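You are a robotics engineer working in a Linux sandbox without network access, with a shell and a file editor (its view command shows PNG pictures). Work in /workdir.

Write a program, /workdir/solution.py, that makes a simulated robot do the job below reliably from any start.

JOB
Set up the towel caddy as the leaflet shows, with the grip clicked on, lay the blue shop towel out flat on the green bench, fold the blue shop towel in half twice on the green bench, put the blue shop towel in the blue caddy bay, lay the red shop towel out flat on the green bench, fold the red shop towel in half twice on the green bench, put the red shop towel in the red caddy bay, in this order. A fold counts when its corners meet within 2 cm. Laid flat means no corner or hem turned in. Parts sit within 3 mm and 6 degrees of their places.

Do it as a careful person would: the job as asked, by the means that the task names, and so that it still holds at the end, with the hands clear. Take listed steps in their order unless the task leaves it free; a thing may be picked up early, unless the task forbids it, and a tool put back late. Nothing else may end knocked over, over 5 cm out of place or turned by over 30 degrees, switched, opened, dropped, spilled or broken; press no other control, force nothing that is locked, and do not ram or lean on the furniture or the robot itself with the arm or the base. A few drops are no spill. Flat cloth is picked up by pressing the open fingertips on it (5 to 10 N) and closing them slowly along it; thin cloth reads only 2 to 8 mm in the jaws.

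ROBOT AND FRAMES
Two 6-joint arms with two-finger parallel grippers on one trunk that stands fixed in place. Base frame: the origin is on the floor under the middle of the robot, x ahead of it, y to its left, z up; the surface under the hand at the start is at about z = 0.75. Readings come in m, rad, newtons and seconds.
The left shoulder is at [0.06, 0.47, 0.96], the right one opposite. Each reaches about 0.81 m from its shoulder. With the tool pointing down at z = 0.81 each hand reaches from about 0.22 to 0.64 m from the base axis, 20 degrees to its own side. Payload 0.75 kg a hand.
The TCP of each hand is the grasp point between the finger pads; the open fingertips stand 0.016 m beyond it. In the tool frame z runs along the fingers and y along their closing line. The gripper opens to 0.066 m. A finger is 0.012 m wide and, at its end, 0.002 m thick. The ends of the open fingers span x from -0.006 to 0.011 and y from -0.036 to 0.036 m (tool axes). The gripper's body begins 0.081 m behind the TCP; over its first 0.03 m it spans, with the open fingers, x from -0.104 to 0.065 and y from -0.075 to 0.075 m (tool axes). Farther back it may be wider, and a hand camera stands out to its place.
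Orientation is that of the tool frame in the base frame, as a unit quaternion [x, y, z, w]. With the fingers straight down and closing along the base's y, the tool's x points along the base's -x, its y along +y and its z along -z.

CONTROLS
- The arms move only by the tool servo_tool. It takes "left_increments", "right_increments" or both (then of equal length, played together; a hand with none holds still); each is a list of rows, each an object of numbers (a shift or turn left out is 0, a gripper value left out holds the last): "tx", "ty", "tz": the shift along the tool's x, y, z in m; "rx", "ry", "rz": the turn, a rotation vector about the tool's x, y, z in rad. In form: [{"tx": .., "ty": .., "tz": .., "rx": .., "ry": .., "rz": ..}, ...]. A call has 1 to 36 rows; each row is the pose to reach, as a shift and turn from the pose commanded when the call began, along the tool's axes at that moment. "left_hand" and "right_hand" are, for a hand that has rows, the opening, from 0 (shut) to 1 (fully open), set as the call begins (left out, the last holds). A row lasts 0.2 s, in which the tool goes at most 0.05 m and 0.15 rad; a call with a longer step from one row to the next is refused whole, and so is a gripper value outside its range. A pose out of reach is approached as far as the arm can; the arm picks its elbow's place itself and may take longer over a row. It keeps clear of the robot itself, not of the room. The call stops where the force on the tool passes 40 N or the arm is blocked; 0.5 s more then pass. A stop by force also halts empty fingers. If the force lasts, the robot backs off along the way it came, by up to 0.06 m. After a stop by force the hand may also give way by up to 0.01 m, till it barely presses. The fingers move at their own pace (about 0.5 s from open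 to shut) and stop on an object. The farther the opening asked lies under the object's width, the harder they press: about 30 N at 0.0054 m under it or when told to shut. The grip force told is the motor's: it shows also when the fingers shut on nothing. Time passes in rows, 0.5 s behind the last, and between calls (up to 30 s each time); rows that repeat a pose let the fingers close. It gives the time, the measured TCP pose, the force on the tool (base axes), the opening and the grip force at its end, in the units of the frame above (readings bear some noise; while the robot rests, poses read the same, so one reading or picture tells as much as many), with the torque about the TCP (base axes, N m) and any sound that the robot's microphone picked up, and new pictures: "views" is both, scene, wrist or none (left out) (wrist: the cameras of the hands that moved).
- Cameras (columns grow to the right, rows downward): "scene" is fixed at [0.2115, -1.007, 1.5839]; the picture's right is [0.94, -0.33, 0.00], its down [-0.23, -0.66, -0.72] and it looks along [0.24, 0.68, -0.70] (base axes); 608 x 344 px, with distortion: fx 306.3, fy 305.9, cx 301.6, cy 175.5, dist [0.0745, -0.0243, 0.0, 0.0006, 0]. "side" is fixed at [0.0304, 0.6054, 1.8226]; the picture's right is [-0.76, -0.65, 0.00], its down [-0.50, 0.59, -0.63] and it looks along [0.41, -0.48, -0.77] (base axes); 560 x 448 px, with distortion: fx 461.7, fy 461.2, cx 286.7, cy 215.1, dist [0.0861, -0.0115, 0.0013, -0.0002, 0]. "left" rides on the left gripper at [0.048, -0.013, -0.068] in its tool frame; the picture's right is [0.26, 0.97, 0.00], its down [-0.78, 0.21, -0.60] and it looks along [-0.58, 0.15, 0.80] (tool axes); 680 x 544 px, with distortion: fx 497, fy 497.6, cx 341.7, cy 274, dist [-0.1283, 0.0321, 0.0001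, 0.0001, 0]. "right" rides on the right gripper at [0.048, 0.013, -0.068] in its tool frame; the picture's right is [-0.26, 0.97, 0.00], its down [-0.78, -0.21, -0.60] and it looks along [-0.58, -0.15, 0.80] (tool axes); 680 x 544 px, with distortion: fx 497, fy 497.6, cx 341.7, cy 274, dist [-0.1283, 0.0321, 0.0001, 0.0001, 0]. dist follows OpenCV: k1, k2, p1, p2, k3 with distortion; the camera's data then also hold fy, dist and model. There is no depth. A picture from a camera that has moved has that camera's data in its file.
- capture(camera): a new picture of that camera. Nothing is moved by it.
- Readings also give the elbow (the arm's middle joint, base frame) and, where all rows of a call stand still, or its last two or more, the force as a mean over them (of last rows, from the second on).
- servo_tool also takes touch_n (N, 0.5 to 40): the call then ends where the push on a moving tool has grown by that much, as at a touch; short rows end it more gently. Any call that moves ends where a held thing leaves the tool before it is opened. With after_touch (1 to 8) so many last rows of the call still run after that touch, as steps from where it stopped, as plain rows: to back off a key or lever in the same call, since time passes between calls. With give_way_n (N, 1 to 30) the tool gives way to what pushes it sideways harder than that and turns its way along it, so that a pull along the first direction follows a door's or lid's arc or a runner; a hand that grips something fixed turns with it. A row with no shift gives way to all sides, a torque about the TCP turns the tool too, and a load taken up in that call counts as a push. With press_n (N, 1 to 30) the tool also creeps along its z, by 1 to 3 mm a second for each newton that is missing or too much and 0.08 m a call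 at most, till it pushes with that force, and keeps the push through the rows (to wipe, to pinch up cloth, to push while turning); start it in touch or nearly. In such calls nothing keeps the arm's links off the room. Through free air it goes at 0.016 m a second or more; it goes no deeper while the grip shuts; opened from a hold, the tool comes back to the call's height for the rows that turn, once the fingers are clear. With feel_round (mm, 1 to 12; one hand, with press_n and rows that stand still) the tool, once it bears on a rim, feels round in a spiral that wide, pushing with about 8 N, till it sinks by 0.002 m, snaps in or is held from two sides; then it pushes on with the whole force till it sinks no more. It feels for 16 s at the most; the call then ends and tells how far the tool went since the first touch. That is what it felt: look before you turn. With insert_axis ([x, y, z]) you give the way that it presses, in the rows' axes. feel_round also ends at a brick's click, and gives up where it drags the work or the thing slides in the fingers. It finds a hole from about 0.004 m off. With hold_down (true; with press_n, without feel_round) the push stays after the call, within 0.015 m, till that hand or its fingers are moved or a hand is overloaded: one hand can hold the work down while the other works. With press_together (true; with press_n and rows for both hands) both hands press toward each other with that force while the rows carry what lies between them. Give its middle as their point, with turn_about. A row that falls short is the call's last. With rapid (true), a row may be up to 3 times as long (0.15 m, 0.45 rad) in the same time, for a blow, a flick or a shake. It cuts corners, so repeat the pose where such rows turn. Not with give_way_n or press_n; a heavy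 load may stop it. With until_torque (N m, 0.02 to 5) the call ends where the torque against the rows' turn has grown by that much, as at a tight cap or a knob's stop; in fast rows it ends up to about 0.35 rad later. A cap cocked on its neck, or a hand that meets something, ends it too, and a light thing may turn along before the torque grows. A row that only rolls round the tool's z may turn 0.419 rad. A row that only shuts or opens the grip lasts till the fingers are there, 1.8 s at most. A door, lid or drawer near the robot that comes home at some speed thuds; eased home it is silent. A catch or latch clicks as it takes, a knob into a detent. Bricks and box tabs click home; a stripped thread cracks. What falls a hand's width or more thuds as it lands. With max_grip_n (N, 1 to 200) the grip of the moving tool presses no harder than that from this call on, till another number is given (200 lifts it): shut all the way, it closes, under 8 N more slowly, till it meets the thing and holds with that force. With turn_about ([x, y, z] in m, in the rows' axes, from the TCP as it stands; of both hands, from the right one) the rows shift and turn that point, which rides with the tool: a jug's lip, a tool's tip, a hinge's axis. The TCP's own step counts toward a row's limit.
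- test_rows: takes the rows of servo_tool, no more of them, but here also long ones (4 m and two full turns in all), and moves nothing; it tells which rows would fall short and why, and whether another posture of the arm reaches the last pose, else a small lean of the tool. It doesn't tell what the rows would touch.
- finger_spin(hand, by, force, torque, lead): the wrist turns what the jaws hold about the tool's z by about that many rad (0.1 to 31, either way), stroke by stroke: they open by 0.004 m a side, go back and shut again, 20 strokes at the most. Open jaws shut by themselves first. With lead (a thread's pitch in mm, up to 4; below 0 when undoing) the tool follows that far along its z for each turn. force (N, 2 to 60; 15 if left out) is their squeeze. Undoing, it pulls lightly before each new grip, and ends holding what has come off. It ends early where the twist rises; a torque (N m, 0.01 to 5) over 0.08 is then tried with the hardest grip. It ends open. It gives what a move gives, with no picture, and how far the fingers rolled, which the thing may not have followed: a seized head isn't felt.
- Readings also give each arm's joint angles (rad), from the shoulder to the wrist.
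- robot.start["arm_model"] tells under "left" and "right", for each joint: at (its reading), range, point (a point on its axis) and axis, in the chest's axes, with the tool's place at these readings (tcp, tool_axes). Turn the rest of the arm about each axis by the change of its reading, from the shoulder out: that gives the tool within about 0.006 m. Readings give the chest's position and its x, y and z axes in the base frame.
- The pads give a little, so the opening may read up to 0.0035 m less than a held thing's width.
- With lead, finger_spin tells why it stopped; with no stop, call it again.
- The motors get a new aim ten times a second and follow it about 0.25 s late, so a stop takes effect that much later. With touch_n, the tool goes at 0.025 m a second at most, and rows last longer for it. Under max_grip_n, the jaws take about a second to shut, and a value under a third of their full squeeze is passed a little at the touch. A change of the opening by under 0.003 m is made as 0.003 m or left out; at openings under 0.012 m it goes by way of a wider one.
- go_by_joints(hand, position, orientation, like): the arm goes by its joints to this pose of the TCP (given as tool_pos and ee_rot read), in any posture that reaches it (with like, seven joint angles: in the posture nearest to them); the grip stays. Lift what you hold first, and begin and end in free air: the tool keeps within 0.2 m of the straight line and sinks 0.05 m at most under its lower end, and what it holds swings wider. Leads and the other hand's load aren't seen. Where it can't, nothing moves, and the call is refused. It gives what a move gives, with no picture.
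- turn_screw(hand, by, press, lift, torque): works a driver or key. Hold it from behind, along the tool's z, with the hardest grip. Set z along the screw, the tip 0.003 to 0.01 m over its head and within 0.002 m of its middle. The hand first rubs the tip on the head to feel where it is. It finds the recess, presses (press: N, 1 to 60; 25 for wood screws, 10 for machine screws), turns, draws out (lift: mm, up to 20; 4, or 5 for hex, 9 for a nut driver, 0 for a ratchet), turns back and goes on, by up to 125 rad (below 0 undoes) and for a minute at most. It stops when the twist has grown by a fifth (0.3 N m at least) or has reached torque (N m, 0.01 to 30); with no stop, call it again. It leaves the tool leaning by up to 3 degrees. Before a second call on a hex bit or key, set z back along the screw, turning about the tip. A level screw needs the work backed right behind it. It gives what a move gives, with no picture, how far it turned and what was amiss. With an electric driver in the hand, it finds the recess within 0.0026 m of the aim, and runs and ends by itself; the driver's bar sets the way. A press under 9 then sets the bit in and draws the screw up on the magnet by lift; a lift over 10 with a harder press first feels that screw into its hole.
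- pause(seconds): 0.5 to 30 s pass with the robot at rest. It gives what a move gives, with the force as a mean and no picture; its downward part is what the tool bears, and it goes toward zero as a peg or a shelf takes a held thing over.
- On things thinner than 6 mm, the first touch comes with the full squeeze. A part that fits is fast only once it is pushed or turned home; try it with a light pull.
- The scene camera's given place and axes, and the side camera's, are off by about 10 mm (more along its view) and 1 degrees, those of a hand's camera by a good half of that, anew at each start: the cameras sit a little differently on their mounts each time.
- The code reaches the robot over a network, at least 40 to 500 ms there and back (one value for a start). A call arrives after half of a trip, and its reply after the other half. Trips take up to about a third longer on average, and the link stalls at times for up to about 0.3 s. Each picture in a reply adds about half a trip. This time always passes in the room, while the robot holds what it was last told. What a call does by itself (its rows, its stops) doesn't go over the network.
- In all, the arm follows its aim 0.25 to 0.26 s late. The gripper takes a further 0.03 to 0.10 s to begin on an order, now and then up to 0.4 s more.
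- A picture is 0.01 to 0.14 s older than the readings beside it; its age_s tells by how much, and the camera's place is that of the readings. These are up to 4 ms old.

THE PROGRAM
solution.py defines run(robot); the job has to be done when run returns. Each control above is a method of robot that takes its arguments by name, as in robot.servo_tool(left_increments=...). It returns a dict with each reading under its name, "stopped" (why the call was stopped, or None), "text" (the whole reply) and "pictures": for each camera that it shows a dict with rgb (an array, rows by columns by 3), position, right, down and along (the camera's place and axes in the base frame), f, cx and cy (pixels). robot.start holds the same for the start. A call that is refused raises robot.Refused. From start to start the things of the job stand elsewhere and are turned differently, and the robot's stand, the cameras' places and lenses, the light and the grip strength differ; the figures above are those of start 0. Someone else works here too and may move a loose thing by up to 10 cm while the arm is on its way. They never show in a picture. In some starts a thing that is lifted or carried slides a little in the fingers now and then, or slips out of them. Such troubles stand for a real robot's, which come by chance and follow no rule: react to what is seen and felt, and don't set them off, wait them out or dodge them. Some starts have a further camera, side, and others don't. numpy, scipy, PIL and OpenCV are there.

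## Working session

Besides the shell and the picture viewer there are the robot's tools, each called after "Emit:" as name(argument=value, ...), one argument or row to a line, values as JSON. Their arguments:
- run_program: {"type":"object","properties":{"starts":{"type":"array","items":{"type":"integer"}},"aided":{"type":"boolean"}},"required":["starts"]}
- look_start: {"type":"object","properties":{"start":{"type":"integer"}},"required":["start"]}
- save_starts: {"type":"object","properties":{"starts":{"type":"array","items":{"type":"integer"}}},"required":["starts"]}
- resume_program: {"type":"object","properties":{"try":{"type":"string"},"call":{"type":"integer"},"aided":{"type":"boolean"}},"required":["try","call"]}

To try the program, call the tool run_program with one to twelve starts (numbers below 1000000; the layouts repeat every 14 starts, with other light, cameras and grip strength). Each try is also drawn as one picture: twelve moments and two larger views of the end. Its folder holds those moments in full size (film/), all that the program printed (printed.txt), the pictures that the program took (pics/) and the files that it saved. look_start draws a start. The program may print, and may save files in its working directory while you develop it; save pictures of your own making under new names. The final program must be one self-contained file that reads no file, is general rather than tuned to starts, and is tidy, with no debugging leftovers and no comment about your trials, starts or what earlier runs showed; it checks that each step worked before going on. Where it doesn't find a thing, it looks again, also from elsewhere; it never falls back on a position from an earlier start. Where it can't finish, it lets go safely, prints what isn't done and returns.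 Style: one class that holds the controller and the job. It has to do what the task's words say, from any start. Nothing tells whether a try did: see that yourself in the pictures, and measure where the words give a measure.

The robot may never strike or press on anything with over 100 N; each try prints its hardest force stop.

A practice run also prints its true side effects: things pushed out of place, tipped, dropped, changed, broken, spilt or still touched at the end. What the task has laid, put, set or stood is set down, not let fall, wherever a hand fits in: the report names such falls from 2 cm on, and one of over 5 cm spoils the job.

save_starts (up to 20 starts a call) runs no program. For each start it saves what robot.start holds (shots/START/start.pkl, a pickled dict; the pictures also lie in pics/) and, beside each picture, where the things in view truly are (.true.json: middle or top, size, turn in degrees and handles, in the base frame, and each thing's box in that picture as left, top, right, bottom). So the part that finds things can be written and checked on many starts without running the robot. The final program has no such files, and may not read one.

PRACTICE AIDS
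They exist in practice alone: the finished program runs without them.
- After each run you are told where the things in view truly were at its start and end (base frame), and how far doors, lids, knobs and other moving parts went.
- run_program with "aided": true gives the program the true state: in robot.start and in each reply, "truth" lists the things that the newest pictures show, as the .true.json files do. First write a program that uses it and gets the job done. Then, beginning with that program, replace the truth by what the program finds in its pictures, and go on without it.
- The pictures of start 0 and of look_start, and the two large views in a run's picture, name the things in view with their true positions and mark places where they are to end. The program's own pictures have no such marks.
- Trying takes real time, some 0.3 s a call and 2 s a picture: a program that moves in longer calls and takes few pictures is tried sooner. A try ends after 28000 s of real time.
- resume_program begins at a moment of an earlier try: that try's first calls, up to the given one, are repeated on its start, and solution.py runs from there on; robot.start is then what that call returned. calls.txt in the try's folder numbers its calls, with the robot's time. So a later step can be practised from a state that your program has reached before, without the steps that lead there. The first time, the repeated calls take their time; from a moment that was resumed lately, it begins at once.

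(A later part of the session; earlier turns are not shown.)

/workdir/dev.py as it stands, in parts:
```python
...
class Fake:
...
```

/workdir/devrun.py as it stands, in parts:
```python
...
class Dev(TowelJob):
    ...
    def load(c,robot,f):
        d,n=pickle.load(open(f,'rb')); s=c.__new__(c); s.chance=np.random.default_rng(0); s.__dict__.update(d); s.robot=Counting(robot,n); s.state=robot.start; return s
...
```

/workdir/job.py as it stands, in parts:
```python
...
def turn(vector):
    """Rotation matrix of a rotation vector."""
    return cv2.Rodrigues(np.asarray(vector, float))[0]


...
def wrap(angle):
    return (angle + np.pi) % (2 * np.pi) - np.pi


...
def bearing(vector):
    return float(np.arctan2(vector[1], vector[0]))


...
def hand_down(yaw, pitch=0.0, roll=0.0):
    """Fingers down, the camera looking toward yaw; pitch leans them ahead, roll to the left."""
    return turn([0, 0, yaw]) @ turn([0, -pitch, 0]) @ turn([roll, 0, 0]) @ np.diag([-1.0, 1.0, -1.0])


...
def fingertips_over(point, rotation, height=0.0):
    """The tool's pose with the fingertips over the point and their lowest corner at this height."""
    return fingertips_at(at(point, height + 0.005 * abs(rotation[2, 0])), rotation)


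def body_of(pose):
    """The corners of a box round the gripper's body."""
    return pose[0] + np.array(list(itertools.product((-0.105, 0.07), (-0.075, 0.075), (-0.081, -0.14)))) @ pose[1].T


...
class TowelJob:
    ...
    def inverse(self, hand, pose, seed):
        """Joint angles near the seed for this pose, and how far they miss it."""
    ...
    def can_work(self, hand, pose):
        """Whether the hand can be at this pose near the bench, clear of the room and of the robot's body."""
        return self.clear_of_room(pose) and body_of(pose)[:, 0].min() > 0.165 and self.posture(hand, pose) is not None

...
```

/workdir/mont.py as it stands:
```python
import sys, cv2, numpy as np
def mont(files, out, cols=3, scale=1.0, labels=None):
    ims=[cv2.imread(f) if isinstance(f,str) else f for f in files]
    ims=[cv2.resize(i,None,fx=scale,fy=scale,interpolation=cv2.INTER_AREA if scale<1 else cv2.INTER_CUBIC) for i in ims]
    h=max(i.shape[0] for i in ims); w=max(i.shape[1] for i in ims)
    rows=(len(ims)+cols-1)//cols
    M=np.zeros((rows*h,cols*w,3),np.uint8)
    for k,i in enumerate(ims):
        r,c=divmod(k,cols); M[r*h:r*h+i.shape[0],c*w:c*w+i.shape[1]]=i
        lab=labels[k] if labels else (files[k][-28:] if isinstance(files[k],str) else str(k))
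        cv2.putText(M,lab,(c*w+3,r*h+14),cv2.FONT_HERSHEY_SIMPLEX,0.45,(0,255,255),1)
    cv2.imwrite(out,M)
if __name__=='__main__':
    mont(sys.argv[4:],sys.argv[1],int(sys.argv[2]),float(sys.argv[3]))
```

```bash
cd /workdir && cat src/p5_caddy.py; cat build.py lg.sh so.py sw.py sv.py ss.py; ls runs | tail -20; cat runs/040_start0/log.txt | cut -c1-260 | head -60
```

```text
    # ----------------------------------------------------------------------- caddy

    def view_caddy(self, u, v, distance, yaw, pitch):
        """The right hand's view of a place in the caddy's frame, or None where it has no way there."""
        mount = self.arms["right"].mount
        rotation = hand_down(np.radians(yaw), np.radians(pitch)) @ mount[1]
        pose = compose(self.caddy, compose(((u, v, 0.03) - distance * rotation[:, 2], rotation), invert(mount)))
        return self.look("right") if self.clear_of_room(pose) and self.try_jump("right", pose) else None

    def place_caddy(self, pose):
        self.caddy = (at(pose[0], 0), turn([0, 0, bearing(pose[1][:, 0])]))

    def track_caddy(self, view, reaches=(16, 8, 4, 3)):
        """Brings the caddy's place up to date from a view. Tells whether enough of it showed."""
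        fit = self.fit_model(view, self.caddy, self.caddy_edges, reaches, [0.003, 0.003, 1e-5, 1e-4, 1e-4, 0.01])
        if not fit or fit.support < max(40, 0.6 * fit.traced):
            return False
        self.place_caddy(fit.pose)
        return True

    def survey(self, places):
        """Views of places in and round the caddy, with the caddy's own place checked first."""
        for _ in range(3):
            views = list(filter(None, (self.view_caddy(*place) for place in places)))
            sights = [sight for view in views for sight in [self.sight_caddy(view, self.caddy, 0)] if sight]
            sight = max(sights, key=lambda sight: sight.support, default=None)
            if sight and sight.support > 90 and self.track_caddy(sight.view):
                return views
            self.place_caddy(self.find_caddy().pose)
        raise JobError("the caddy is not to be seen")

    def sight_part(self, part, view, guess, spread, reaches=(24, 12, 6, 4, 3), any_colour=False):
        """The fit of a part near a guessed pose, with the share of its silhouette that was found."""
        fit = self.fit_model(view, guess, lambda eye: self.part_edges(part, eye, any_colour), reaches, spread)
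        if fit:
            points = np.concatenate([line.points for line in self.part_edges(part, fit.camera[0])])
            in_sight = sample(view.masks["seen"], project(view, fit.camera, points)[None]).sum()
            fit.share = fit.support / max(in_sight, 0.5 * len(points))
        return fit

    def resight_part(self, part, view, guess, spread, wide):
        """The fit of a part that is most likely still at the guess; it is sought widely only if that fits better."""
        near = self.sight_part(part, view, guess, np.divide(spread, 5), (7, 4, 3))
        far = self.sight_part(part, view, guess, spread, (wide, wide // 2, 8, 4, 3))
        return far if far and far.share > max(0.55, near.share + 0.25 if near else 0) else near

    @staticmethod
    def colour_on(part, view, pose):
        """How much of the part's top has the part's colour, if it is at this pose; None if that is out of sight."""
        (half, _), (_, height) = part.outline[-2:]
        top = [(u * part.thick, v * half, height - 0.005) for u in (-0.25, 0, 0.25) for v in np.linspace(-0.75, 0.75, 9)]
        pixels = project(view, compose(invert(pose), view.camera), top)[None]
        seen = sample(view.masks["seen"], pixels)
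        return (seen * sample(view.masks[part.colour], pixels)).sum() / seen.sum() if seen.mean() > 0.4 else None

    def search_part(self, part, views):
        """Rough poses at which the views show the part standing."""
        step, height, length = 0.002, part.outline[1][1], 2 * part.outline[0][0]
        points = grid((0.16, -0.66), (0.72, 0.1), step, FLOOR + height)
        votes = []
        for view in views:
            pixels = pixels_of(view, points)
            vote = sample(view.masks["seen"], pixels) * (2 * sample(view.masks[part.colour], pixels) - 1)
            if part.colour in LABELS:
                drop = (view.camera[0][2] - BENCH_Z - FLOOR) / (view.camera[0][2] - points[0, 0, 2])
                behind = (view.camera[0] + drop * (points - view.camera[0]) - self.caddy[0]) @ self.caddy[1]
                vote[(np.abs(behind[..., 0] - LABELS[part.colour]) < 0.028) & (np.abs(behind[..., 1]) < 0.058)
                     & (vote > 0)] = 0.3
            votes.append(vote)
        least = np.min(votes, 0)
        shape = np.where(least < -0.5, -1, np.max(votes, 0)).astype(np.float32)
        x, y = np.mgrid[-55:56, -55:56] * step
        yaws, scores = bearing(self.caddy[1][:, 0]) + np.arange(-15, 15) * np.pi / 30, []
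        for yaw in yaws:
            beyond = np.maximum(np.abs(x * np.cos(yaw) + y * np.sin(yaw)) - part.thick / 2,
                                np.abs(y * np.cos(yaw) - x * np.sin(yaw)) - length / 2)
            core, ring = beyond < 0, (beyond > 0.002) & (beyond < 0.01)
            scores.append(cv2.filter2D(shape, -1, core / core.sum() - 0.7 * ring / ring.sum()))
        score, best, poses = np.max(scores, 0), np.argmax(scores, 0), []
        for _ in range(3):
            k = np.unravel_index(score.argmax(), score.shape)
            inside = (np.abs((points[k] - self.caddy[0]) @ self.caddy[1])[:2] < [CADDY_U, CADDY_V]).all()
            poses.append((at(points[k], FLOOR * inside), turn([0, 0, yaws[best[k]]])))
            score[np.linalg.norm(points - points[k], axis=2) < 0.02] = -1
        return poses

    def find_part(self, part):
        """The pose at which the part stands."""
        for places in SURVEYS:
            views = self.survey(places)
            guesses = self.search_part(part, views)
            if part is DIVIDER:
                guesses.append(compose(self.caddy, placed(*SPARE_SLOT)))
            fits = [self.sight_part(part, view, guess, STANDING) for guess in guesses for view in views]
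            self.log(part.name, "find", [fit and round(float(fit.share), 2) for fit in fits])
            fits = [fit for fit in fits if fit and all(
                colour is None or colour > 0.6 for colour in (self.colour_on(part, view, fit.pose) for view in views))]
            best = max(fits, key=lambda fit: fit.share, default=None)
            self.log(part.name, "best", best and self.rel(best.pose))
            if best and best.share > 0.4:
                return best.pose
        raise JobError(f"the {part.name} is not to be seen")

    @staticmethod
    def grasp_of(part):
        """The tool's pose on the part, in the part's frame."""
        return fingertips_at((0, 0, part.hold), hand_down(0.0 if part.by_ends else np.pi / 2, part.pitch))

    @staticmethod
    def play_of(part):
        """The freedoms in which a held part may lie off its place between the fingers."""
        return np.array([1, 0, 1, 0, 1, 0] if part.by_ends else [0, 1, 1, 1, 0, 0])

    def holds(self, part):
        size = 2 * part.outline[0][0] if part.by_ends else part.thick
        return abs(self.width("right") - size + 0.001) < 0.003

    def pick_part(self, part, pose, fixed):
        """Takes the part and lifts it clear of the caddy's rim. Tells whether it is held.

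        fixed says that the part sits in the caddy's slots or on its wall, and so goes with the caddy.
        """
        grasp, inside = self.grasp_of(part), compose(invert(self.caddy), pose)
        self.jump("right", raised(compose(pose, grasp), 0.12))
        self.move({"right": raised(compose(pose, grasp), 0.06)}, grip={"right": 1.0})
        view = self.look("right")
        if fixed:
            if not self.track_caddy(view) and part is DIVIDER:
                return False
            pose = compose(self.caddy, inside)
        else:
            fit = self.resight_part(part, view, pose, STANDING, 24)
            self.log("hover", fit and (fit.share, fit.support, self.rel(fit.pose)))
            if fit and fit.share > 0.6:
                pose = fit.pose
            elif not fit or fit.share < 0.2 or (self.colour_on(part, view, pose) or 0) < 0.8:
                return False
        goal = compose(pose, grasp)
        self.move({"right": raised(goal, 0.035)}, grip={"right": 1.0 if part.by_ends else (part.thick + 0.016) / JAW})
        self.move({"right": goal}, speed=0.08, rest=1)
        self.hold(["right"], grip={"right": 0.0}, max_grip_n=200)
        self.log("shut", self.width("right"), self.rel(compose(self.pose("right"), invert(grasp))))
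        shift = gap(placed(), compose(grasp, compose(invert(self.pose("right")), pose)))
        self.held = compose(invert(grasp), nudge(placed(), shift * self.play_of(part)))
        if self.holds(part):
            self.move({"right": raised(goal, RIM + 0.005)}, speed=0.08)
        return self.holds(part)

    def part_at(self, part, u=0.0, v=0.0, z=0.0, lean=0.0):
        """The tool's pose that has the held part this far off its seat."""
        offset = (np.add(part.seat, (u, v, z)), turn([0, lean, 0]))
        return compose(compose(self.caddy, offset), invert(self.held))

    @staticmethod
    def hide_part(part, view, pose):
        """Blanks the part out of the view's colour masks."""
        body = [(u * (part.thick / 2 + 0.002), side * (v + 0.002), z + 0.002 * np.sign(z - 0.001))
                for v, z in part.outline for u in (-1, 1) for side in (-1, 1)]
        pixels = np.clip(project(view, compose(invert(pose), view.camera), body), -3000, 3000)
        for mask in view.masks.values():
            cv2.fillConvexPoly(mask, cv2.convexHull(pixels.astype(np.int32)), 0)

    def carry_part(self, part):
        """Brings the held part over its seat, by way of a look at the caddy and at the part in the fingers."""
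        u, v, z = compose(invert(self.caddy), compose(self.pose("right"), self.held))[0] - part.seat
        crossing = part.by_ends and (part.pause != 0 or u * part.seat[0] < -0.8 * part.seat[0] ** 2)
        over = max(z, (0.105 if crossing else RIM + 0.012) - part.seat[2], part.entry + 0.02)
        self.move({"right": [self.part_at(part, u, v, over), self.part_at(part, part.pause, 0, over)]}, speed=0.15)
        view = self.look("right")
        spread = np.where(self.play_of(part), [0.003] * 3 + [0.08] * 3, [0.0001] * 3 + [0.001] * 3)
        fit = self.resight_part(part, view, compose(view.tool, self.held), spread, 48)
        self.log("held", fit and (fit.share, fit.support, fit.traced, gap(placed(), compose(invert(compose(view.tool, self.held)), fit.pose)) * 1000))
        if fit and fit.share > 0.55:
            self.held = compose(invert(view.tool), fit.pose)
        self.hide_part(part, view, compose(view.tool, self.held))
        before = self.caddy
        tracked = self.track_caddy(view)
        self.log("track", tracked, gap(before, self.caddy) * 1000)
        self.move({"right": [self.part_at(part, z=over), self.part_at(part, part.beside, 0, part.entry + 0.018, part.lean)]},
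                  speed=0.1)
        self.move({"right": self.part_at(part, part.beside, 0, part.entry + 0.003, part.lean)}, speed=0.025)

    def insert_part(self, part, aside):
        """Feels the held part into its place: it sways across the caddy, slides along it and straightens up.

        Tells whether it went in.
        """
        beside, lean, push = part.beside, part.lean, part.feel
        rim, ledge = part.entry - 0.002, part.entry - part.notch - 0.0006
        keys = [(0, beside, 0, rim + 0.004, lean, 0), (3, beside, 0, rim, lean, 1)]
        keys += [(5 + 2 * k, beside, sway, rim, lean, 2) for k, sway in enumerate((0.002, -0.002, 0.0013, -0.001, 0))]
        keys += [(15, beside, 0, ledge, lean, push), (21, -beside, 0, ledge, lean, push),
                 (26, -0.5 * beside, 0, ledge - 0.001, 0, push), (27, -0.4 * beside, 0, ledge - 0.001, 0, push),
                 (31, 0, 0, ledge - 0.008, 0, 1), (32, 0, 0, ledge - 0.008, 0, 1)]
        marks, *columns = zip(*keys)
        u, v, z, lean, push = (np.interp(np.arange(1, marks[-1] + 1), marks, column) for column in columns)
        path = [self.part_at(part, *row) for row in zip(u, v + aside, z, lean)]
        for rows in (slice(0, 15), slice(15, None)):
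            stopped = self.follow({"right": path[rows]}, forces={"right": np.outer(push[rows], -UP)})
            short = self.pose("right")[0][2] - path[rows][-1][0][2]
            self.log("entered", stopped, short * 1000, self.state["right_contact_force"], self.width("right"))
            if stopped or short > (0.002 if rows.start else 0.004) or not self.holds(part):
                return False
        return True

    def press(self, force):
        """Pushes straight down with growing force, till something clicks. Tells whether it did."""
        (x, y, _), rotation = self.arms["right"].goal
        for push in range(4, force + 1, 4):
            pose = (np.array([x, y, self.pose("right")[0][2] - 0.001]), rotation)
            stopped = self.follow({"right": [pose] * 2}, forces={"right": -push * UP})
            self.log("press", push, self.rel((fingertips_of(self.pose("right")), self.caddy[1]))[0], self.state["right_contact_force"])
            clicked = "heard" in self.state["text"]
            if stopped or clicked:
                break
        self.follow({"right": [self.pose("right")]})
        return clicked

    def push_home(self, part):
        """Pushes on the part's top with the shut fingers. Tells whether it clicked."""
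        top = np.add(part.seat, (0, 0, part.outline[-1][1] + 0.004))
        pose = compose(self.caddy, fingertips_at(top, hand_down(0.0, part.pitch)))
        self.move({"right": at(self.pose("right")[0], top[2] + 0.04)})
        self.move({"right": raised(pose, 0.02)}, grip={"right": 0.0})
        self.move({"right": pose}, speed=0.06)
        return self.press(part.push)

    def fit_part(self, part):
        """Puts the held part in its place and lets go of it. Tells whether it clicked."""
        for aside in (0.0, 0.0, 0.003, -0.003, 0.006, -0.006):
            self.carry_part(part)
            if not self.holds(part):
                return False
            if self.insert_part(part, aside):
                break
            self.move({"right": self.pose("right")[0] + 0.025 * UP}, speed=0.08)
        else:
            raise JobError(f"the {part.name} does not go into its place")
        self.move({"right": self.part_at(part, 0, aside, 0.005 if part.by_ends else 0.002)}, speed=0.05)
        clicked = not part.by_ends and self.press(part.push)
        self.hold(["right"], grip={"right": 1.0 if part.by_ends else (part.thick + 0.02) / JAW})
        return self.push_home(part) if part.by_ends else clicked

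    def check_seat(self, part):
        """Looks at the part's place. Tells whether the part is there, and whether it sits right."""
        self.move({"right": at(self.pose("right")[0], 0.15)}, grip={"right": max(self.arms["right"].opening, 0.1)})
        self.hold(["right"], grip={"right": 1.0})
        view = self.survey([part.view])[0]
        seat = compose(self.caddy, placed(*part.seat))
        fit = self.sight_part(part, view, seat, [0.0003, 0.002, 0.002, 0.05, 0.005, 0.005], (8, 5, 4), True)
        colour = self.colour_on(part, view, seat) or 0
        off = gap(placed(), compose(invert(seat), fit.pose)) if fit else np.ones(6)
        self.log("seated", part.name, colour, fit and (fit.share, fit.support), off * 1000)
        return colour > 0.25, colour > 0.25 and fit.share > 0.55 and abs(off[2]) < 0.0025 and abs(off[3]) < 0.05

    def install(self, part):
        there = False
        for _ in range(6):
            if there and part is GRIP:
                clicked = self.push_home(part)
            else:
                pose = compose(self.caddy, raised(placed(*part.seat), 0.005)) if there else self.find_part(part)
                parked = np.abs(compose(invert(self.caddy), pose)[0] - SPARE_SLOT).max() < 0.006 and part is DIVIDER
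                pose = compose(self.caddy, placed(*SPARE_SLOT)) if parked else pose
                clicked = self.pick_part(part, pose, there or parked) and self.fit_part(part)
                self.hold(["right"], grip={"right": min(1.0, (self.width("right") + 0.012) / JAW)})
            there, right = self.check_seat(part)
            if clicked and there if part is GRIP else right:
                return
        raise JobError(f"the {part.name} is not in its place")

    def set_up_caddy(self):
        for part in PARTS:
            self.install(part)
            self.mark(part)

import glob,sys
src=''.join(open(f).read() for f in sorted(glob.glob('/workdir/src/p*.py')))
open('/workdir/job.py','w').write(src)
if len(sys.argv)>1: open('/workdir/solution.py','w').write(src)
#!/bin/bash
# lg.sh RUN pattern [width]
for d in /workdir/runs/$1*; do echo "== $(basename $d)"; grep -E "${2:-.}" $d/log.txt | cut -c1-${3:-220}; done
import sys,glob,os,cv2
from mont import mont
fs=sum([sorted(glob.glob(f'/workdir/runs/{k}*/o_*.png')) for k in sys.argv[1].split(',')],[])
if len(sys.argv)>4: fs=eval('fs['+sys.argv[4]+']')
mont(fs,'/workdir/v/a.png',int(sys.argv[2]),float(sys.argv[3]),[f.split('/')[-2][:3]+f.split('/')[-2][9:]+' '+os.path.basename(f)[2:-4] for f in fs]); print(len(fs))
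from dev import *
d=glob.glob(f'runs/{sys.argv[1]}*')[0]
fs=[f for f in sorted(glob.glob(d+'/pics/*.png')) if ('left' in f or 'right' in f) and '000_' not in f]
fs=eval('fs['+sys.argv[4]+']') if len(sys.argv)>4 else fs
os_=sorted(glob.glob(d+'/o_*.png'))
ims=[rot(cv2.imread(f)) for f in fs]+[cv2.resize(cv2.imread(f),(544,544)) for f in os_]
ims=[cv2.copyMakeBorder(i,0,0,0,680-i.shape[1],0) for i in ims]
mont(ims,'v/a.png',int(sys.argv[2]),float(sys.argv[3]),[os.path.basename(f)[:-4] for f in fs+os_])
# sv.py RUN cols scale calls...  -> raw wrist views (rotated)
from dev import *
d=glob.glob(f'runs/{sys.argv[1]}*')[0]
ims=[rot(bgr(loadview(f'{d}/views/{int(c):03d}.pkl')[0],1,.8)) for c in sys.argv[4:]]
mont(ims,'v/a.png',int(sys.argv[2]),float(sys.argv[3]),sys.argv[4:])
# ss.py RUN cols scale [sel]: side pictures cropped round the work place + outlines
from dev import *
d=glob.glob(f'runs/{sys.argv[1]}*')[0]
fs=[f for f in sorted(glob.glob(d+'/pics/*side.png')) if '000_' not in f]; os_=sorted(glob.glob(d+'/o_*.png'))
fs=eval('fs['+sys.argv[4]+']') if len(sys.argv)>4 else fs
ims=[cv2.resize(cv2.imread(f)[110:330,190:410],(400,400),interpolation=cv2.INTER_CUBIC) for f in fs]+[cv2.imread(f) for f in os_]
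mont(ims,'v/a.png',int(sys.argv[2]),float(sys.argv[3]),[os.path.basename(f)[:-4] for f in fs+os_])
026_start21
026_start22
026_start23
026_start26
026_start27
026_start39
027_start0
028_start0
029_start0
030_start0
031_start0
032_start0
033_start0
034_start0
035_start0
036_start0
037_start0
038_start0
039_start0
040_start0
[212 454s] SEEN blue area 0.934 sides [260, 265, 271, 265] blur [1.7, 1.1, 0.5, 0.9] doubt [0.4, 1.3, 2.3, 3.2, 3.3] TRUE [[[293, 135, 1], [296, -130, 13], [558, -148, 13], [561, 123, 2]], 0.96]
[224 476s] ironed [[[-0.716, 0.489, -0.0535], 0.0642], [[1.3, -0.97, 1.4], 0.0643]]
[227 478s] TRUE ironed [[[295, 134, 1], [288, -140, 2], [557, -152, 12], [562, 120, 2]], 0.97, 0.762]
[235 494s] SEEN blue area 0.944 sides [270, 267, 272, 264] blur [0.6, 0.5, 0.7, 0.7] doubt [0.4, 0.4, 1.2, 1.7, 3.3] TRUE [[[295, 134, 1], [288, -140, 2], [557, -152, 12], [562, 120, 2]], 0.97]
[239 501s] unmoved 4611 0.0 1078 0.0
[240 501s] unmoved 4554 0.0 1125 0.0
[243 512s] pinched [[[0.547, 2.1, -1.8], 0.0035], [[-1.0, -0.44, 0.409], 0.0027]]
[246 516s] TRUE hanging [[[503, 135, 29], [486, -137, 20], [512, -145, 19], [505, 129, 32]], 0.11, 0.907]
[248 520s] TRUE laid [[[392, 131, 1], [389, -145, 1], [388, -150, 8], [394, 126, 1]], 0.5, 0.768]
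[248 520s] width [0.0026, 0.0026] [[0.945, 0.461, 2.0, 0.531, 0.415, -1.1], [0.933, 0.435, 2.1, 0.607, 0.361, -1.2]]
[252 526s] TRUE released [[[392, 131, 1], [389, -145, 1], [389, -149, 9], [394, 125, 1]], 0.51, 0.77]
[260 540s] SEEN blue area 0.493 sides [272, 134, 278, 120] blur [6.2, 2.1, 0.3, 1.1] doubt [0.4, 1.1, 2.1, 3.2, 3.3] TRUE [[[392, 131, 1], [389, -145, 1], [389, -149, 9], [394, 125, 1]], 0.51]
[260 540s] saved fold1 call 260
[264 547s] unmoved 6366 0.0 0 0
[267 554s] pinched [[[-0.274, -0.547, 0.833], 0.004]]
[268 554s] TRUE pinched [[[396, 104, 1], [392, -117, 1], [393, -118, 9], [398, 96, 1]], 0.4, 0.788]
[271 559s] TRUE hanging [[[443, 122, 31], [436, 100, 27], [432, 56, 23], [449, 117, 44]], 0.1, 0.913]
[273 562s] TRUE laid [[[463, -20, 4], [440, -17, 4], [451, -26, 1], [457, -26, 10]], 0.26, 0.796]
[273 562s] width [0.0031] [[0.591, 0.61, 1.9, 1.2, 0.567, -0.444]]
[277 569s] TRUE released [[[463, -19, 4], [440, -16, 4], [451, -26, 1], [458, -24, 10]], 0.27, 0.773]
[284 582s] SEEN blue area 0.263 sides [135, 136, 138, 132] blur [4.9, 7.9, 4.2, 3.4] doubt [1.4, 2.8, 4.2, 4.4, 4.6] TRUE [[[463, -19, 4], [440, -16, 4], [451, -26, 1], [458, -24, 10]], 0.27]
[284 582s] saved fold2 call 284
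[290 592s] unmoved 6364 0.0 0 0
[293 599s] pinched [[[0.552, 0.172, 1.9], 0.0098]]
[294 599s] TRUE pinched [[[457, -34, 1], [436, -32, 2], [448, -41, 1], [447, -37, 5]], 0.2, 0.783]
[297 605s] TRUE over bay [[[363, -361, 52], [350, -384, 52], [322, -308, 8], [356, -356, 67]], 0.16, 0.891]
[298 605s] 0.0042
[302 612s] TRUE down [[[367, -363, 9], [346, -389, 7], [324, -306, 8], [345, -330, 7]], 0.21, 0.801]
[308 621s] TRUE spread [[[368, -389, 8], [347, -414, 8], [324, -331, 7], [364, -331, 7]], 0.23, 0.803]
[313 629s] SEEN blue area 0.252 sides [168, 131, 136, 121] blur [0.2, 2.8, 0.0, 1.0] doubt [0.0, 0.7, 0.8, 0.8, 1.3] TRUE [[[367, -390, 8], [345, -414, 8], [323, -331, 8], [358, -333, 7]], 0.24]
[313 629s] stowed False
[313 629s] saved stowed call 313
[328 657s] SEEN red area 0.271 sides [159, 156, 122, 129] blur [4.9, 12.7, 8.0, 2.0] doubt [0.7, 0.9, 1.2, 1.6, 2.5] TRUE [[[396, 220, 2], [456, 223, 1], [594, 300, 1], [478, 359, 1]], 0.28]
[328 657s] pairs [[4.1, [0.452, 0.338], [0.579, 0.316], False], [4.2, [0.487, 0.347], [0.579, 0.316], False], [5.4, [0.463, 0.349], [0.408, 0.24], False]]
[331 661s] unmoved 6047 0.0 0 0
[333 664s] MISS None {'left': [-3.0, 1.0, -5.0]}
[336 668s] slide left 13 -79.9 0.0 0.0014
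[346 689s] SEEN red area 0.288 sides [141, 143, 121, 168] blur [8.2, 10.4, 0.0, 4.0] doubt [0.1, 0.3, 1.0, 1.1, 3.1] TRUE [[[280, 85, 1], [300, 24, 3], [414, -33, 1], [450, 32, 1]], 0.29]
[346 689s] pairs [[3.0, [0.295, 0.0806], [0.437, 0.0437], False], [3.7, [0.423, 0.0548], [0.435, -0.0592], False], [4.4, [0.295, 0.0806], [0.4, 0.0525], False]]
[350 696s] unmoved 5905 0.0 0 0
[355 703s] slide right 13 -75.4 0.0 0.00254
[364 720s] SEEN red area 0.295 sides [163, 130, 130, 163] blur [6.0, 9.4, 1.3, 4.8] doubt [0.1, 0.3, 2.1, 3.2, 3.6] TRUE [[[298, 96, 1], [304, 33, 3], [380, -69, 1], [444, -29, 1]], 0.3]
[364 720s] pairs [[3.0, [0.312, 0.0889], [0.437, -0.0111], False], [5.2, [0.312, 0.0889], [0.409, 0.00866], False]]
[367 725s] unmoved 2305 0.0 2781 0.0
[370 730s] pinched [[[-1.9, -0.754, 1.1], 0.0021]]
[371 735s] hanging [0.002]
[392 777s] SEEN red area 0.34 sides [283, 56, 285, 31] blur [4.7, 0.8, 2.9, 8.1] doubt [0.4, 1.4, 1.6, 2.0, 3.4] TRUE [[[540, 122, 23], [456, 88, 1], [243, 121, 7], [338, 159, 12]], 0.35]
[392 777s] saved red1 call 392
```

```bash
cd /workdir && cat dev.py | head -60; cat t17.py; cat dry2.py
```

```text
import sys,pickle,time,json,glob,os; sys.path.insert(0,'/workdir')
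from job import *
from mont import mont
np.set_printoptions(linewidth=200,suppress=True,precision=1)
r=np.radians
class Fake:
    def __init__(s,st): s.start=pickle.load(open(f'/workdir/shots/{st}/start.pkl','rb'))
def loadpic(f):
    p=json.load(open(f[:-4]+'.json')); p['rgb']=cv2.imread(f)[:,:,::-1].copy(); return p
def bgr(v,sc=1,gamma=1):
    im=np.clip(255*(np.maximum(v.rgb[:,:,::-1],0)/255)**gamma,0,255).astype(np.uint8)
    return cv2.resize(im,None,fx=sc,fy=sc,interpolation=cv2.INTER_CUBIC) if sc!=1 else np.ascontiguousarray(im)
def drawsegs(v,thing,segs,im,sc=1,col=(0,255,0)):
    cam=compose(invert(thing),v.camera)
    for a,b in segs:
        P=np.linspace(a,b,12)
        if ((P-cam[0])@cam[1][:,2]).min()<0.02: continue
        uv=(project(v,cam,P)+0.5)*sc-0.5
        cv2.polylines(im,[(uv*16).round().astype(np.int32)],False,col,1,cv2.LINE_AA,4)
    return im
def rect(u0,u1,v0,v1,z):
    P=[(u0,v0,z),(u1,v0,z),(u1,v1,z),(u0,v1,z)]; return [(np.array(P[i]),np.array(P[(i+1)%4])) for i in range(4)]
def box(u0,u1,v0,v1,z0,z1):
    return rect(u0,u1,v0,v1,z0)+rect(u0,u1,v0,v1,z1)+[(np.array([u,v,z0]),np.array([u,v,z1])) for u in (u0,u1) for v in (v0,v1)]
rot=lambda im: cv2.rotate(im,cv2.ROTATE_180)
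def true_caddy(st):
    t=[t for t in json.load(open(f'/workdir/shots/{st%14}/pics/000_right.true.json'))['things'] if t['name']=='towel caddy'][0]
    return (np.array([*t['centre'][:2],0.75]),turn([0,0,r(t['yaw']+90)]))
def view_of(s,f,width=0.066):
    h='left' if 'left' in f.split('/')[-1] else 'right'
    p=loadpic(f); tool=compose(s.read_camera(p),invert(s.arms[h].read_mount)); q=s.posture(h,tool,-0.3)
    s.state=dict(s.state); s.state[h+'_joint angles']=np.insert(q,2,0); s.state[h+'_tool_pos']=tool[0]; s.state[h+'_ee_rot']=Rotation.from_matrix(tool[1]).as_quat(); s.state[h+'_gripper_width']=width
    return s.make_view(h,p)
def plane(v,cam,origin,ax,ay,xr,yr,sc=6,lab='',gamma=.7,tick=10):
    """rectified image of the plane origin+x*ax+y*ay (mm ranges), cam in same frame"""
    xs=np.arange(xr[0],xr[1],1/sc); ys=np.arange(yr[1],yr[0],-1/sc); X,Y=np.meshgrid(xs,ys)
    P=np.array(origin)/1000+(X[...,None]*np.array(ax)+Y[...,None]*np.array(ay))/1000
    px=project(v,cam,P).reshape(*X.shape,2).astype(np.float32)
    im=cv2.remap(v.rgb.astype(np.float32),px[...,0],px[...,1],cv2.INTER_CUBIC); im=np.ascontiguousarray(np.clip(255*(np.maximum(im,0)/200)**gamma,0,255).astype(np.uint8)[:,:,::-1])
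    for x in range(int(np.ceil(xr[0]/tick))*tick,int(xr[1]),tick):
        for y in range(int(np.ceil(yr[0]/tick))*tick,int(yr[1]),tick):
            cv2.drawMarker(im,(int((x-xr[0])*sc),int((yr[1]-y)*sc)),(255,255,0),cv2.MARKER_CROSS,5)
        cv2.putText(im,str(x),(int((x-xr[0])*sc)-8,im.shape[0]-3),0,.35,(255,255,255))
    for y in range(int(np.ceil(yr[0]/tick))*tick,int(yr[1]),tick): cv2.putText(im,str(y),(1,int((yr[1]-y)*sc)+4),0,.35,(255,255,255))
    return im
def loadview(f):
    v,c,held,truth=pickle.load(open(f,'rb')); seen=(v.masks['seen']>0)*np.uint8(255); v.masks=TowelJob.classify(v.rgb); v.masks['seen']=seen; return v,c,held,truth
def drawpart(v,part,pose,im,col=(0,255,0)):
    cam=compose(invert(pose),v.camera); return drawsegs(v,pose,[(l.points[0],l.points[-1]) for l in TowelJob.part_edges(part,cam[0])],im,1,col)
from dev import *
from devrun import *
s=Dev.load(Fake(0),'runs/040_start0/stowed.pkl') if 0 else None
class R:
    start=Fake(0).start; Refused=Exception
s=Dev.load(R,'runs/040_start0/stowed.pkl'); s.log=lambda *a:print(*map(tidy,a))
fs=sorted(glob.glob('runs/040_start0/views/*.pkl'))
for n in (328,346,364):
    F=[f for f in fs if int(f[-7:-4])<=n][-3:]; V=[loadview(f)[0] for f in F]
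    t=s.outline_towel('red',V,{328:(.5,.27),346:(.36,0),364:(.34,-.02)}[n])
    for c in s.corners_of(t)[:5]: print(n,(c.point[:2]*1000).round(),np.degrees([bearing(c.ahead),bearing(c.behind)]).round(),round(c.doubt,1))
    ends,g=s.choose_hem(t,0)
    for h,(p,a,i) in zip(HANDS,ends):
        print(h,p[:2]*1000,np.degrees([bearing(a),bearing(i)]))
        for pitch in (0,.2,.45,.7):
            P=s.hem_pose(SimpleNamespace(point=p,along=a,inward=i,pitch=pitch),.012); print('  ',pitch,s.clear_of_room(P),body_of(P)[:,0].min().round(3),s.posture(h,P))
"""kinematic dry run of the cloth code with a drawn towel"""
import sys,os,pickle,json,shutil; sys.path.insert(0,'/workdir')
src=open('/workdir/dry.py').read().split("shutil.rmtree")[0]; sys.argv=sys.argv[:1]; exec(src)
from devrun import *
class Dry2(Dry):
    def capture(s,camera):
        o=super().capture(camera); p=o['pictures'][camera]; o['truth']=None
        v=SimpleNamespace(lens=np.array([[p['f'],0,p['cx']],[0,p['fy'],p['cy']],[0,0,1]]),dist=np.array(p['dist']))
        im=np.zeros((544,680,3),np.uint8); im[:]=(105,120,93)
        P=np.concatenate([np.linspace(a,b,20) for a,b in zip(s.poly,np.roll(s.poly,-1,0))])
        cv2.fillPoly(im,[np.clip(project(v,TowelJob.read_camera(p),P)*16,-50000,50000).astype(np.int32)],(55,90,128),cv2.LINE_AA,4); p['rgb']=im; return o
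def sq(x0,x1,y0,y1): return np.array([[x1,y0,.751],[x1,y1,.751],[x0,y1,.751],[x0,y0,.751]])
class D(Dev):
    def slide_towel(s,T,p,g,a):
        s.pending=(R.poly-p)@turn(a*UP).T+g; return super().slide_towel(T,p,g,a)
    def find_towel(s,*a):
        R.poly=s.__dict__.pop('pending',R.poly); return super().find_towel(*a)
    def lay_out(s,h):
        super().lay_out(h); R.poly=sq(.28,.552,-.152,.122) if len(h)==2 else np.array([[.54,0,.751],[.3,.08,.751],[.2,-.02,.751],[.3,-.08,.751]])
    def scoop(s,*a):
        o=super().scoop(*a)
        if len(a[1])==1: return o
        lo,hi=R.poly.min(0),R.poly.max(0); R.poly=sq(lo[0],(lo[0]+hi[0])/2,lo[1],hi[1]); return o
    def mark(s,x): pass
    def survey(s,P): return [s.view_caddy(*p) or print('NO VIEW',p) for p in P]
    def stow(s,T):
        super().stow(T); R.poly=(sq(-.17,-.03,-.07,.07)-[0,0,.75])@s.caddy[1].T+s.caddy[0]; [s.survey(v) for v in BAY_VIEWS.values()]
shutil.rmtree('/tmp/dry',ignore_errors=True); os.makedirs('/tmp/dry'); os.chdir('/tmp/dry')
for poly in ([[.38,.222],[.33,.25],[.31,.33],[.265,.32],[.27,.19],[.245,.17],[.245,.111],[.3,.111],[.35,.16]],[[.478,.359],[.437,.325],[.45,.28],[.42,.27],[.396,.22],[.5,.19],[.57,.21],[.58,.29],[.51,.32]]):
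    R=Dry2(); R.poly=np.c_[poly,np.full(len(poly),.751)]; s=D(Counting(R))
    for a in s.arms.values(): a.gains=np.ones(3,np.float32)
    try:
        s.caddy=(at((.417,-.388),0),turn([0,0,.07])); s.put_away('blue')
    except Exception: s.log(traceback.format_exc())
print(''.join(l for l in open('log.txt') if 'MISS' not in l and 'unmoved' not in l and '~^' not in l))
```

```bash
cd /workdir && cat > t18.py <<'E'
from dev import *
from devrun import *
class R:
    start=Fake(0).start; Refused=Exception
s=Dev.load(R,'runs/040_start0/stowed.pkl')
def ik(h,P):
    arm=s.arms[h]; side=np.sign(arm.axes[0][2]); wrist=P[0]-0.2*P[1][:,2]-arm.points[1]; az=bearing(wrist)
    roll=wrap(az-bearing(turn([0,0,-np.pi/2])@P[1][:,1]))
    q,m=s.inverse(h,P,[side*az,.3,1.6,0,1.3,side*roll]); return q,m,np.linalg.norm(wrist)
for pitch in (.5,.6,.7):
  P={h:fingertips_over((.4,sd*.045),hand_down(-sd*np.pi/2,pitch)) for h,sd in (('left',1),('right',-1))}
  print('pitch',pitch,'gap',body_of(P['left'])[:,1].min()-body_of(P['right'])[:,1].max())
for pitch in (.55,):
  for lean in (-.5,-.3,0,.3,.5):
    print('pitch',pitch,'lean(fingers to +x)',lean)
    for z in (.14,.006):
      out=[]
      for x in (.26,.30,.34,.38,.42,.46,.50,.54,.58,.62):
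        h='left';sd=1
        Rr=turn([0,-lean,0])@hand_down(-sd*np.pi/2,pitch); P=fingertips_over((x,-.015+sd*.045),Rr,z); q,m,d=ik(h,P)
        P2=fingertips_over((x,-.015-.045),turn([0,-lean,0])@hand_down(np.pi/2,pitch),z)
        out.append(f"{x:.2f}{'+' if s.can_work(h,P) else '-'}{'+' if s.can_work('right',P2) else '-'} {q[4]:.2f}/{q[3]:.1f}")
      print('  ',z,' '.join(out),'low',(body_of(P)[:,2].min()-.75).round(3))
print(s.arms['left'].low,s.arms['left'].high)
E
python3 t18.py
```

```text
pitch 0.5 gap -0.008608353029112004
pitch 0.6 gap 0.01921790043791391
pitch 0.7 gap 0.0477513852463128
pitch 0.55 lean(fingers to +x) -0.5
   0.14 0.26++ 1.07/0.8 0.30++ 1.15/0.8 0.34++ 1.23/0.8 0.38++ 1.33/0.7 0.42++ 1.45/0.7 0.46-+ 1.63/0.7 0.50-- 1.84/0.7 0.54-- 1.86/0.7 0.58-- 1.88/0.7 0.62-- 1.90/0.6 low 0.148
   0.006 0.26++ 0.87/1.0 0.30++ 0.95/0.9 0.34++ 1.03/0.9 0.38++ 1.13/0.8 0.42++ 1.25/0.8 0.46-+ 1.41/0.7 0.50-- 1.65/0.7 0.54-- 1.69/0.7 0.58-- 1.72/0.6 0.62-- 1.75/0.6 low 0.014
pitch 0.55 lean(fingers to +x) -0.3
   0.14 0.26++ 0.89/0.7 0.30++ 0.96/0.7 0.34++ 1.04/0.7 0.38++ 1.13/0.7 0.42++ 1.23/0.6 0.46++ 1.36/0.6 0.50-+ 1.67/0.6 0.54-- 1.74/0.6 0.58-- 1.75/0.6 0.62-- 1.77/0.5 low 0.166
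   0.006 0.26++ 0.66/1.0 0.30++ 0.73/0.9 0.34++ 0.82/0.8 0.38++ 0.91/0.8 0.42++ 1.01/0.7 0.46++ 1.13/0.7 0.50-+ 1.31/0.6 0.54-- 1.53/0.6 0.58-- 1.57/0.6 0.62-- 1.60/0.5 low 0.032
pitch 0.55 lean(fingers to +x) 0
   0.14 0.26++ 0.60/0.5 0.30++ 0.67/0.5 0.34++ 0.74/0.5 0.38++ 0.81/0.5 0.42++ 0.89/0.5 0.46++ 0.99/0.5 0.50++ 1.11/0.5 0.54-+ 1.29/0.5 0.58-- 1.55/0.4 0.62-- 1.55/0.4 low 0.19
   0.006 0.26++ 0.32/1.0 0.30++ 0.39/0.9 0.34++ 0.46/0.8 0.38++ 0.55/0.8 0.42++ 0.64/0.7 0.46++ 0.74/0.6 0.50++ 0.85/0.6 0.54++ 1.01/0.5 0.58-- 1.19/0.5 0.62-- 1.35/0.4 low 0.056
pitch 0.55 lean(fingers to +x) 0.3
   0.14 0.26-- 0.35/-0.1 0.30++ 0.37/0.1 0.34++ 0.42/0.2 0.38++ 0.47/0.3 0.42++ 0.54/0.3 0.46++ 0.61/0.3 0.50++ 0.70/0.4 0.54++ 0.81/0.4 0.58++ 0.96/0.3 0.62-- 1.21/0.3 low 0.166
   0.006 0.26-- -0.05/0.5 0.30-- -0.03/-1.4 0.34-- 0.09/1.0 0.38-- 0.17/0.8 0.42-- 0.25/0.7 0.46++ 0.34/0.6 0.50++ 0.43/0.6 0.54++ 0.55/0.5 0.58++ 0.69/0.4 0.62-- 0.97/0.4 low 0.032
pitch 0.55 lean(fingers to +x) 0.5
   0.14 0.26-- 0.31/-0.8 0.30-- 0.26/-0.6 0.34-- 0.25/-0.4 0.38+- 0.26/-0.2 0.42++ 0.30/0.0 0.46++ 0.36/0.2 0.50++ 0.43/0.2 0.54++ 0.52/0.3 0.58++ 0.63/0.3 0.62++ 0.79/0.3 low 0.148
   0.006 0.26-- 0.29/-2.3 0.30-- 0.23/-2.4 0.34-- 0.17/-2.5 0.38-- -0.10/0.4 0.42-- -0.03/-0.3 0.46-- 0.07/0.9 0.50-- 0.16/0.6 0.54+- 0.26/0.5 0.58++ 0.38/0.5 0.62++ 0.53/0.4 low 0.014
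[-3.0543 -1.8151  0.0349 -3.0543 -1.8326 -3.0543] [3.0543 1.2217 3.1067 3.0543 2.1991 3.0543]
```

```bash
cd /workdir && grep -hE "pairs|slide|SEEN" runs/033_start0/log.txt runs/034_start0/log.txt | cut -c1-250 | head -24; python3 so.py 034,040 4 0.8
```

```text
[48 144s] SEEN blue area 0.21 sides [211, 64, 229, 48] blur [6.2, 3.5, 6.0, 6.2] doubt [0.3, 1.1, 2.4, 3.0, 3.2] TRUE [[[320, 310, 1], [263, 245, 1], [245, 111, 1], [380, 222, 1]], 0.24]
[48 144s] pairs [[3.4, [0.375, 0.222], [0.246, 0.113]], [5.5, [0.246, 0.113], [0.256, 0.322]], [6.7, [0.256, 0.322], [0.375, 0.222]]]
[56 155s] slide left 13 49.8 0.0 0.00173
[66 176s] SEEN blue area 0.243 sides [10, 238, 62, 240] blur [8.4, 6.4, 1.6, 4.2] doubt [0.3, 1.2, 2.8, 2.8, 3.4] TRUE [[[306, 94, 1], [332, 0, 1], [422, -101, 1], [443, 74, 1]], 0.28]
[66 176s] pairs [[3.2, [0.439, 0.0713], [0.422, -0.0983]]]
[75 190s] slide right 13 5.6 0.0 0.00317
[84 206s] SEEN blue area 0.251 sides [50, 209, 62, 233] blur [9.3, 5.2, 1.6, 4.8] doubt [0.5, 1.0, 2.6, 3.4, 3.5] TRUE [[[293, 81, 1], [321, -13, 1], [424, -101, 1], [430, 75, 1]], 0.28]
[84 206s] pairs [[3.2, [0.427, 0.0732], [0.423, -0.0983]], [5.3, [0.427, 0.0732], [0.379, -0.0588]]]
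[106 248s] SEEN blue area 0.927 sides [266, 254, 270, 265] blur [1.8, 1.2, 0.6, 0.8] doubt [0.5, 1.3, 1.7, 2.4, 3.1] TRUE [[[294, 137, 2], [299, -130, 12], [555, -151, 3], [562, 124, 2]], 0.97]
[106 248s] pairs [[2.3, [0.294, 0.135], [0.56, 0.121]], [3.3, [0.56, 0.121], [0.554, -0.146]], [3.9, [0.302, -0.131], [0.294, 0.135]]]
[115 262s] slide right 13 -87.1 0.0 -0.000634
[124 280s] SEEN blue area 0.7 sides [263, 217, 166, 263] blur [1.2, 1.6, 0.8, 1.5] doubt [0.4, 0.5, 1.1, 2.1, 2.6] TRUE [[[421, 151, 2], [233, -40, 9], [401, -184, 1], [539, -91, 2]], 0.73]
[124 280s] pairs [[2.2, [0.419, 0.147], [0.535, -0.0915]], [2.6, [0.535, -0.0915], [0.4, -0.182]], [3.3, [0.234, -0.0427], [0.419, 0.147]]]
[146 322s] SEEN blue area 0.879 sides [246, 263, 261, 252] blur [3.0, 1.1, 0.7, 0.7] doubt [0.8, 1.8, 2.1, 3.2, 3.3] TRUE [[[557, 115, 22], [311, 107, 9], [303, -158, 1], [565, -141, 2]], 0.92]
[146 322s] pairs [[3.2, [0.564, -0.135], [0.305, -0.157]], [3.7, [0.305, -0.157], [0.311, 0.106]]]
[155 336s] slide right 13 85.2 0.0 -0.000822
[164 354s] SEEN blue area 0.804 sides [270, 210, 241, 268] blur [1.1, 1.1, 1.4, 1.1] doubt [0.7, 1.0, 1.6, 1.9, 3.2] TRUE [[[331, 173, 13], [215, -66, 8], [395, -179, 1], [543, 17, 2]], 0.84]
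[164 354s] pairs [[3.1, [0.538, 0.0177], [0.395, -0.176]], [3.2, [0.32, 0.172], [0.538, 0.0177]], [3.6, [0.395, -0.176], [0.216, -0.0668]]]
[173 369s] slide right 13 36.6 0.0 -0.000515
[182 386s] SEEN blue area 0.733 sides [263, 146, 247, 262] blur [1.3, 1.8, 0.6, 1.3] doubt [0.4, 1.2, 1.6, 2.5, 3.1] TRUE [[[290, 140, 12], [266, -124, 6], [406, -163, 1], [539, 52, 2]], 0.76]
[182 386s] pairs [[2.4, [0.535, 0.0528], [0.406, -0.16]], [3.2, [0.406, -0.16], [0.267, -0.124]], [4.5, [0.267, -0.124], [0.288, 0.138]]]
[191 401s] slide right 13 31.2 0.0 -0.000525
[200 418s] SEEN blue area 0.734 sides [264, 264, 144, 248] blur [1.4, 1.1, 1.4, 0.6] doubt [0.3, 0.8, 1.4, 2.8, 3.0] TRUE [[[251, 78, 12], [338, -174, 6], [478, -151, 1], [515, 100, 1]], 0.76]
[200 418s] pairs [[2.1, [0.511, 0.0991], [0.477, -0.149]], [2.5, [0.477, -0.149], [0.338, -0.173]]]
12
```

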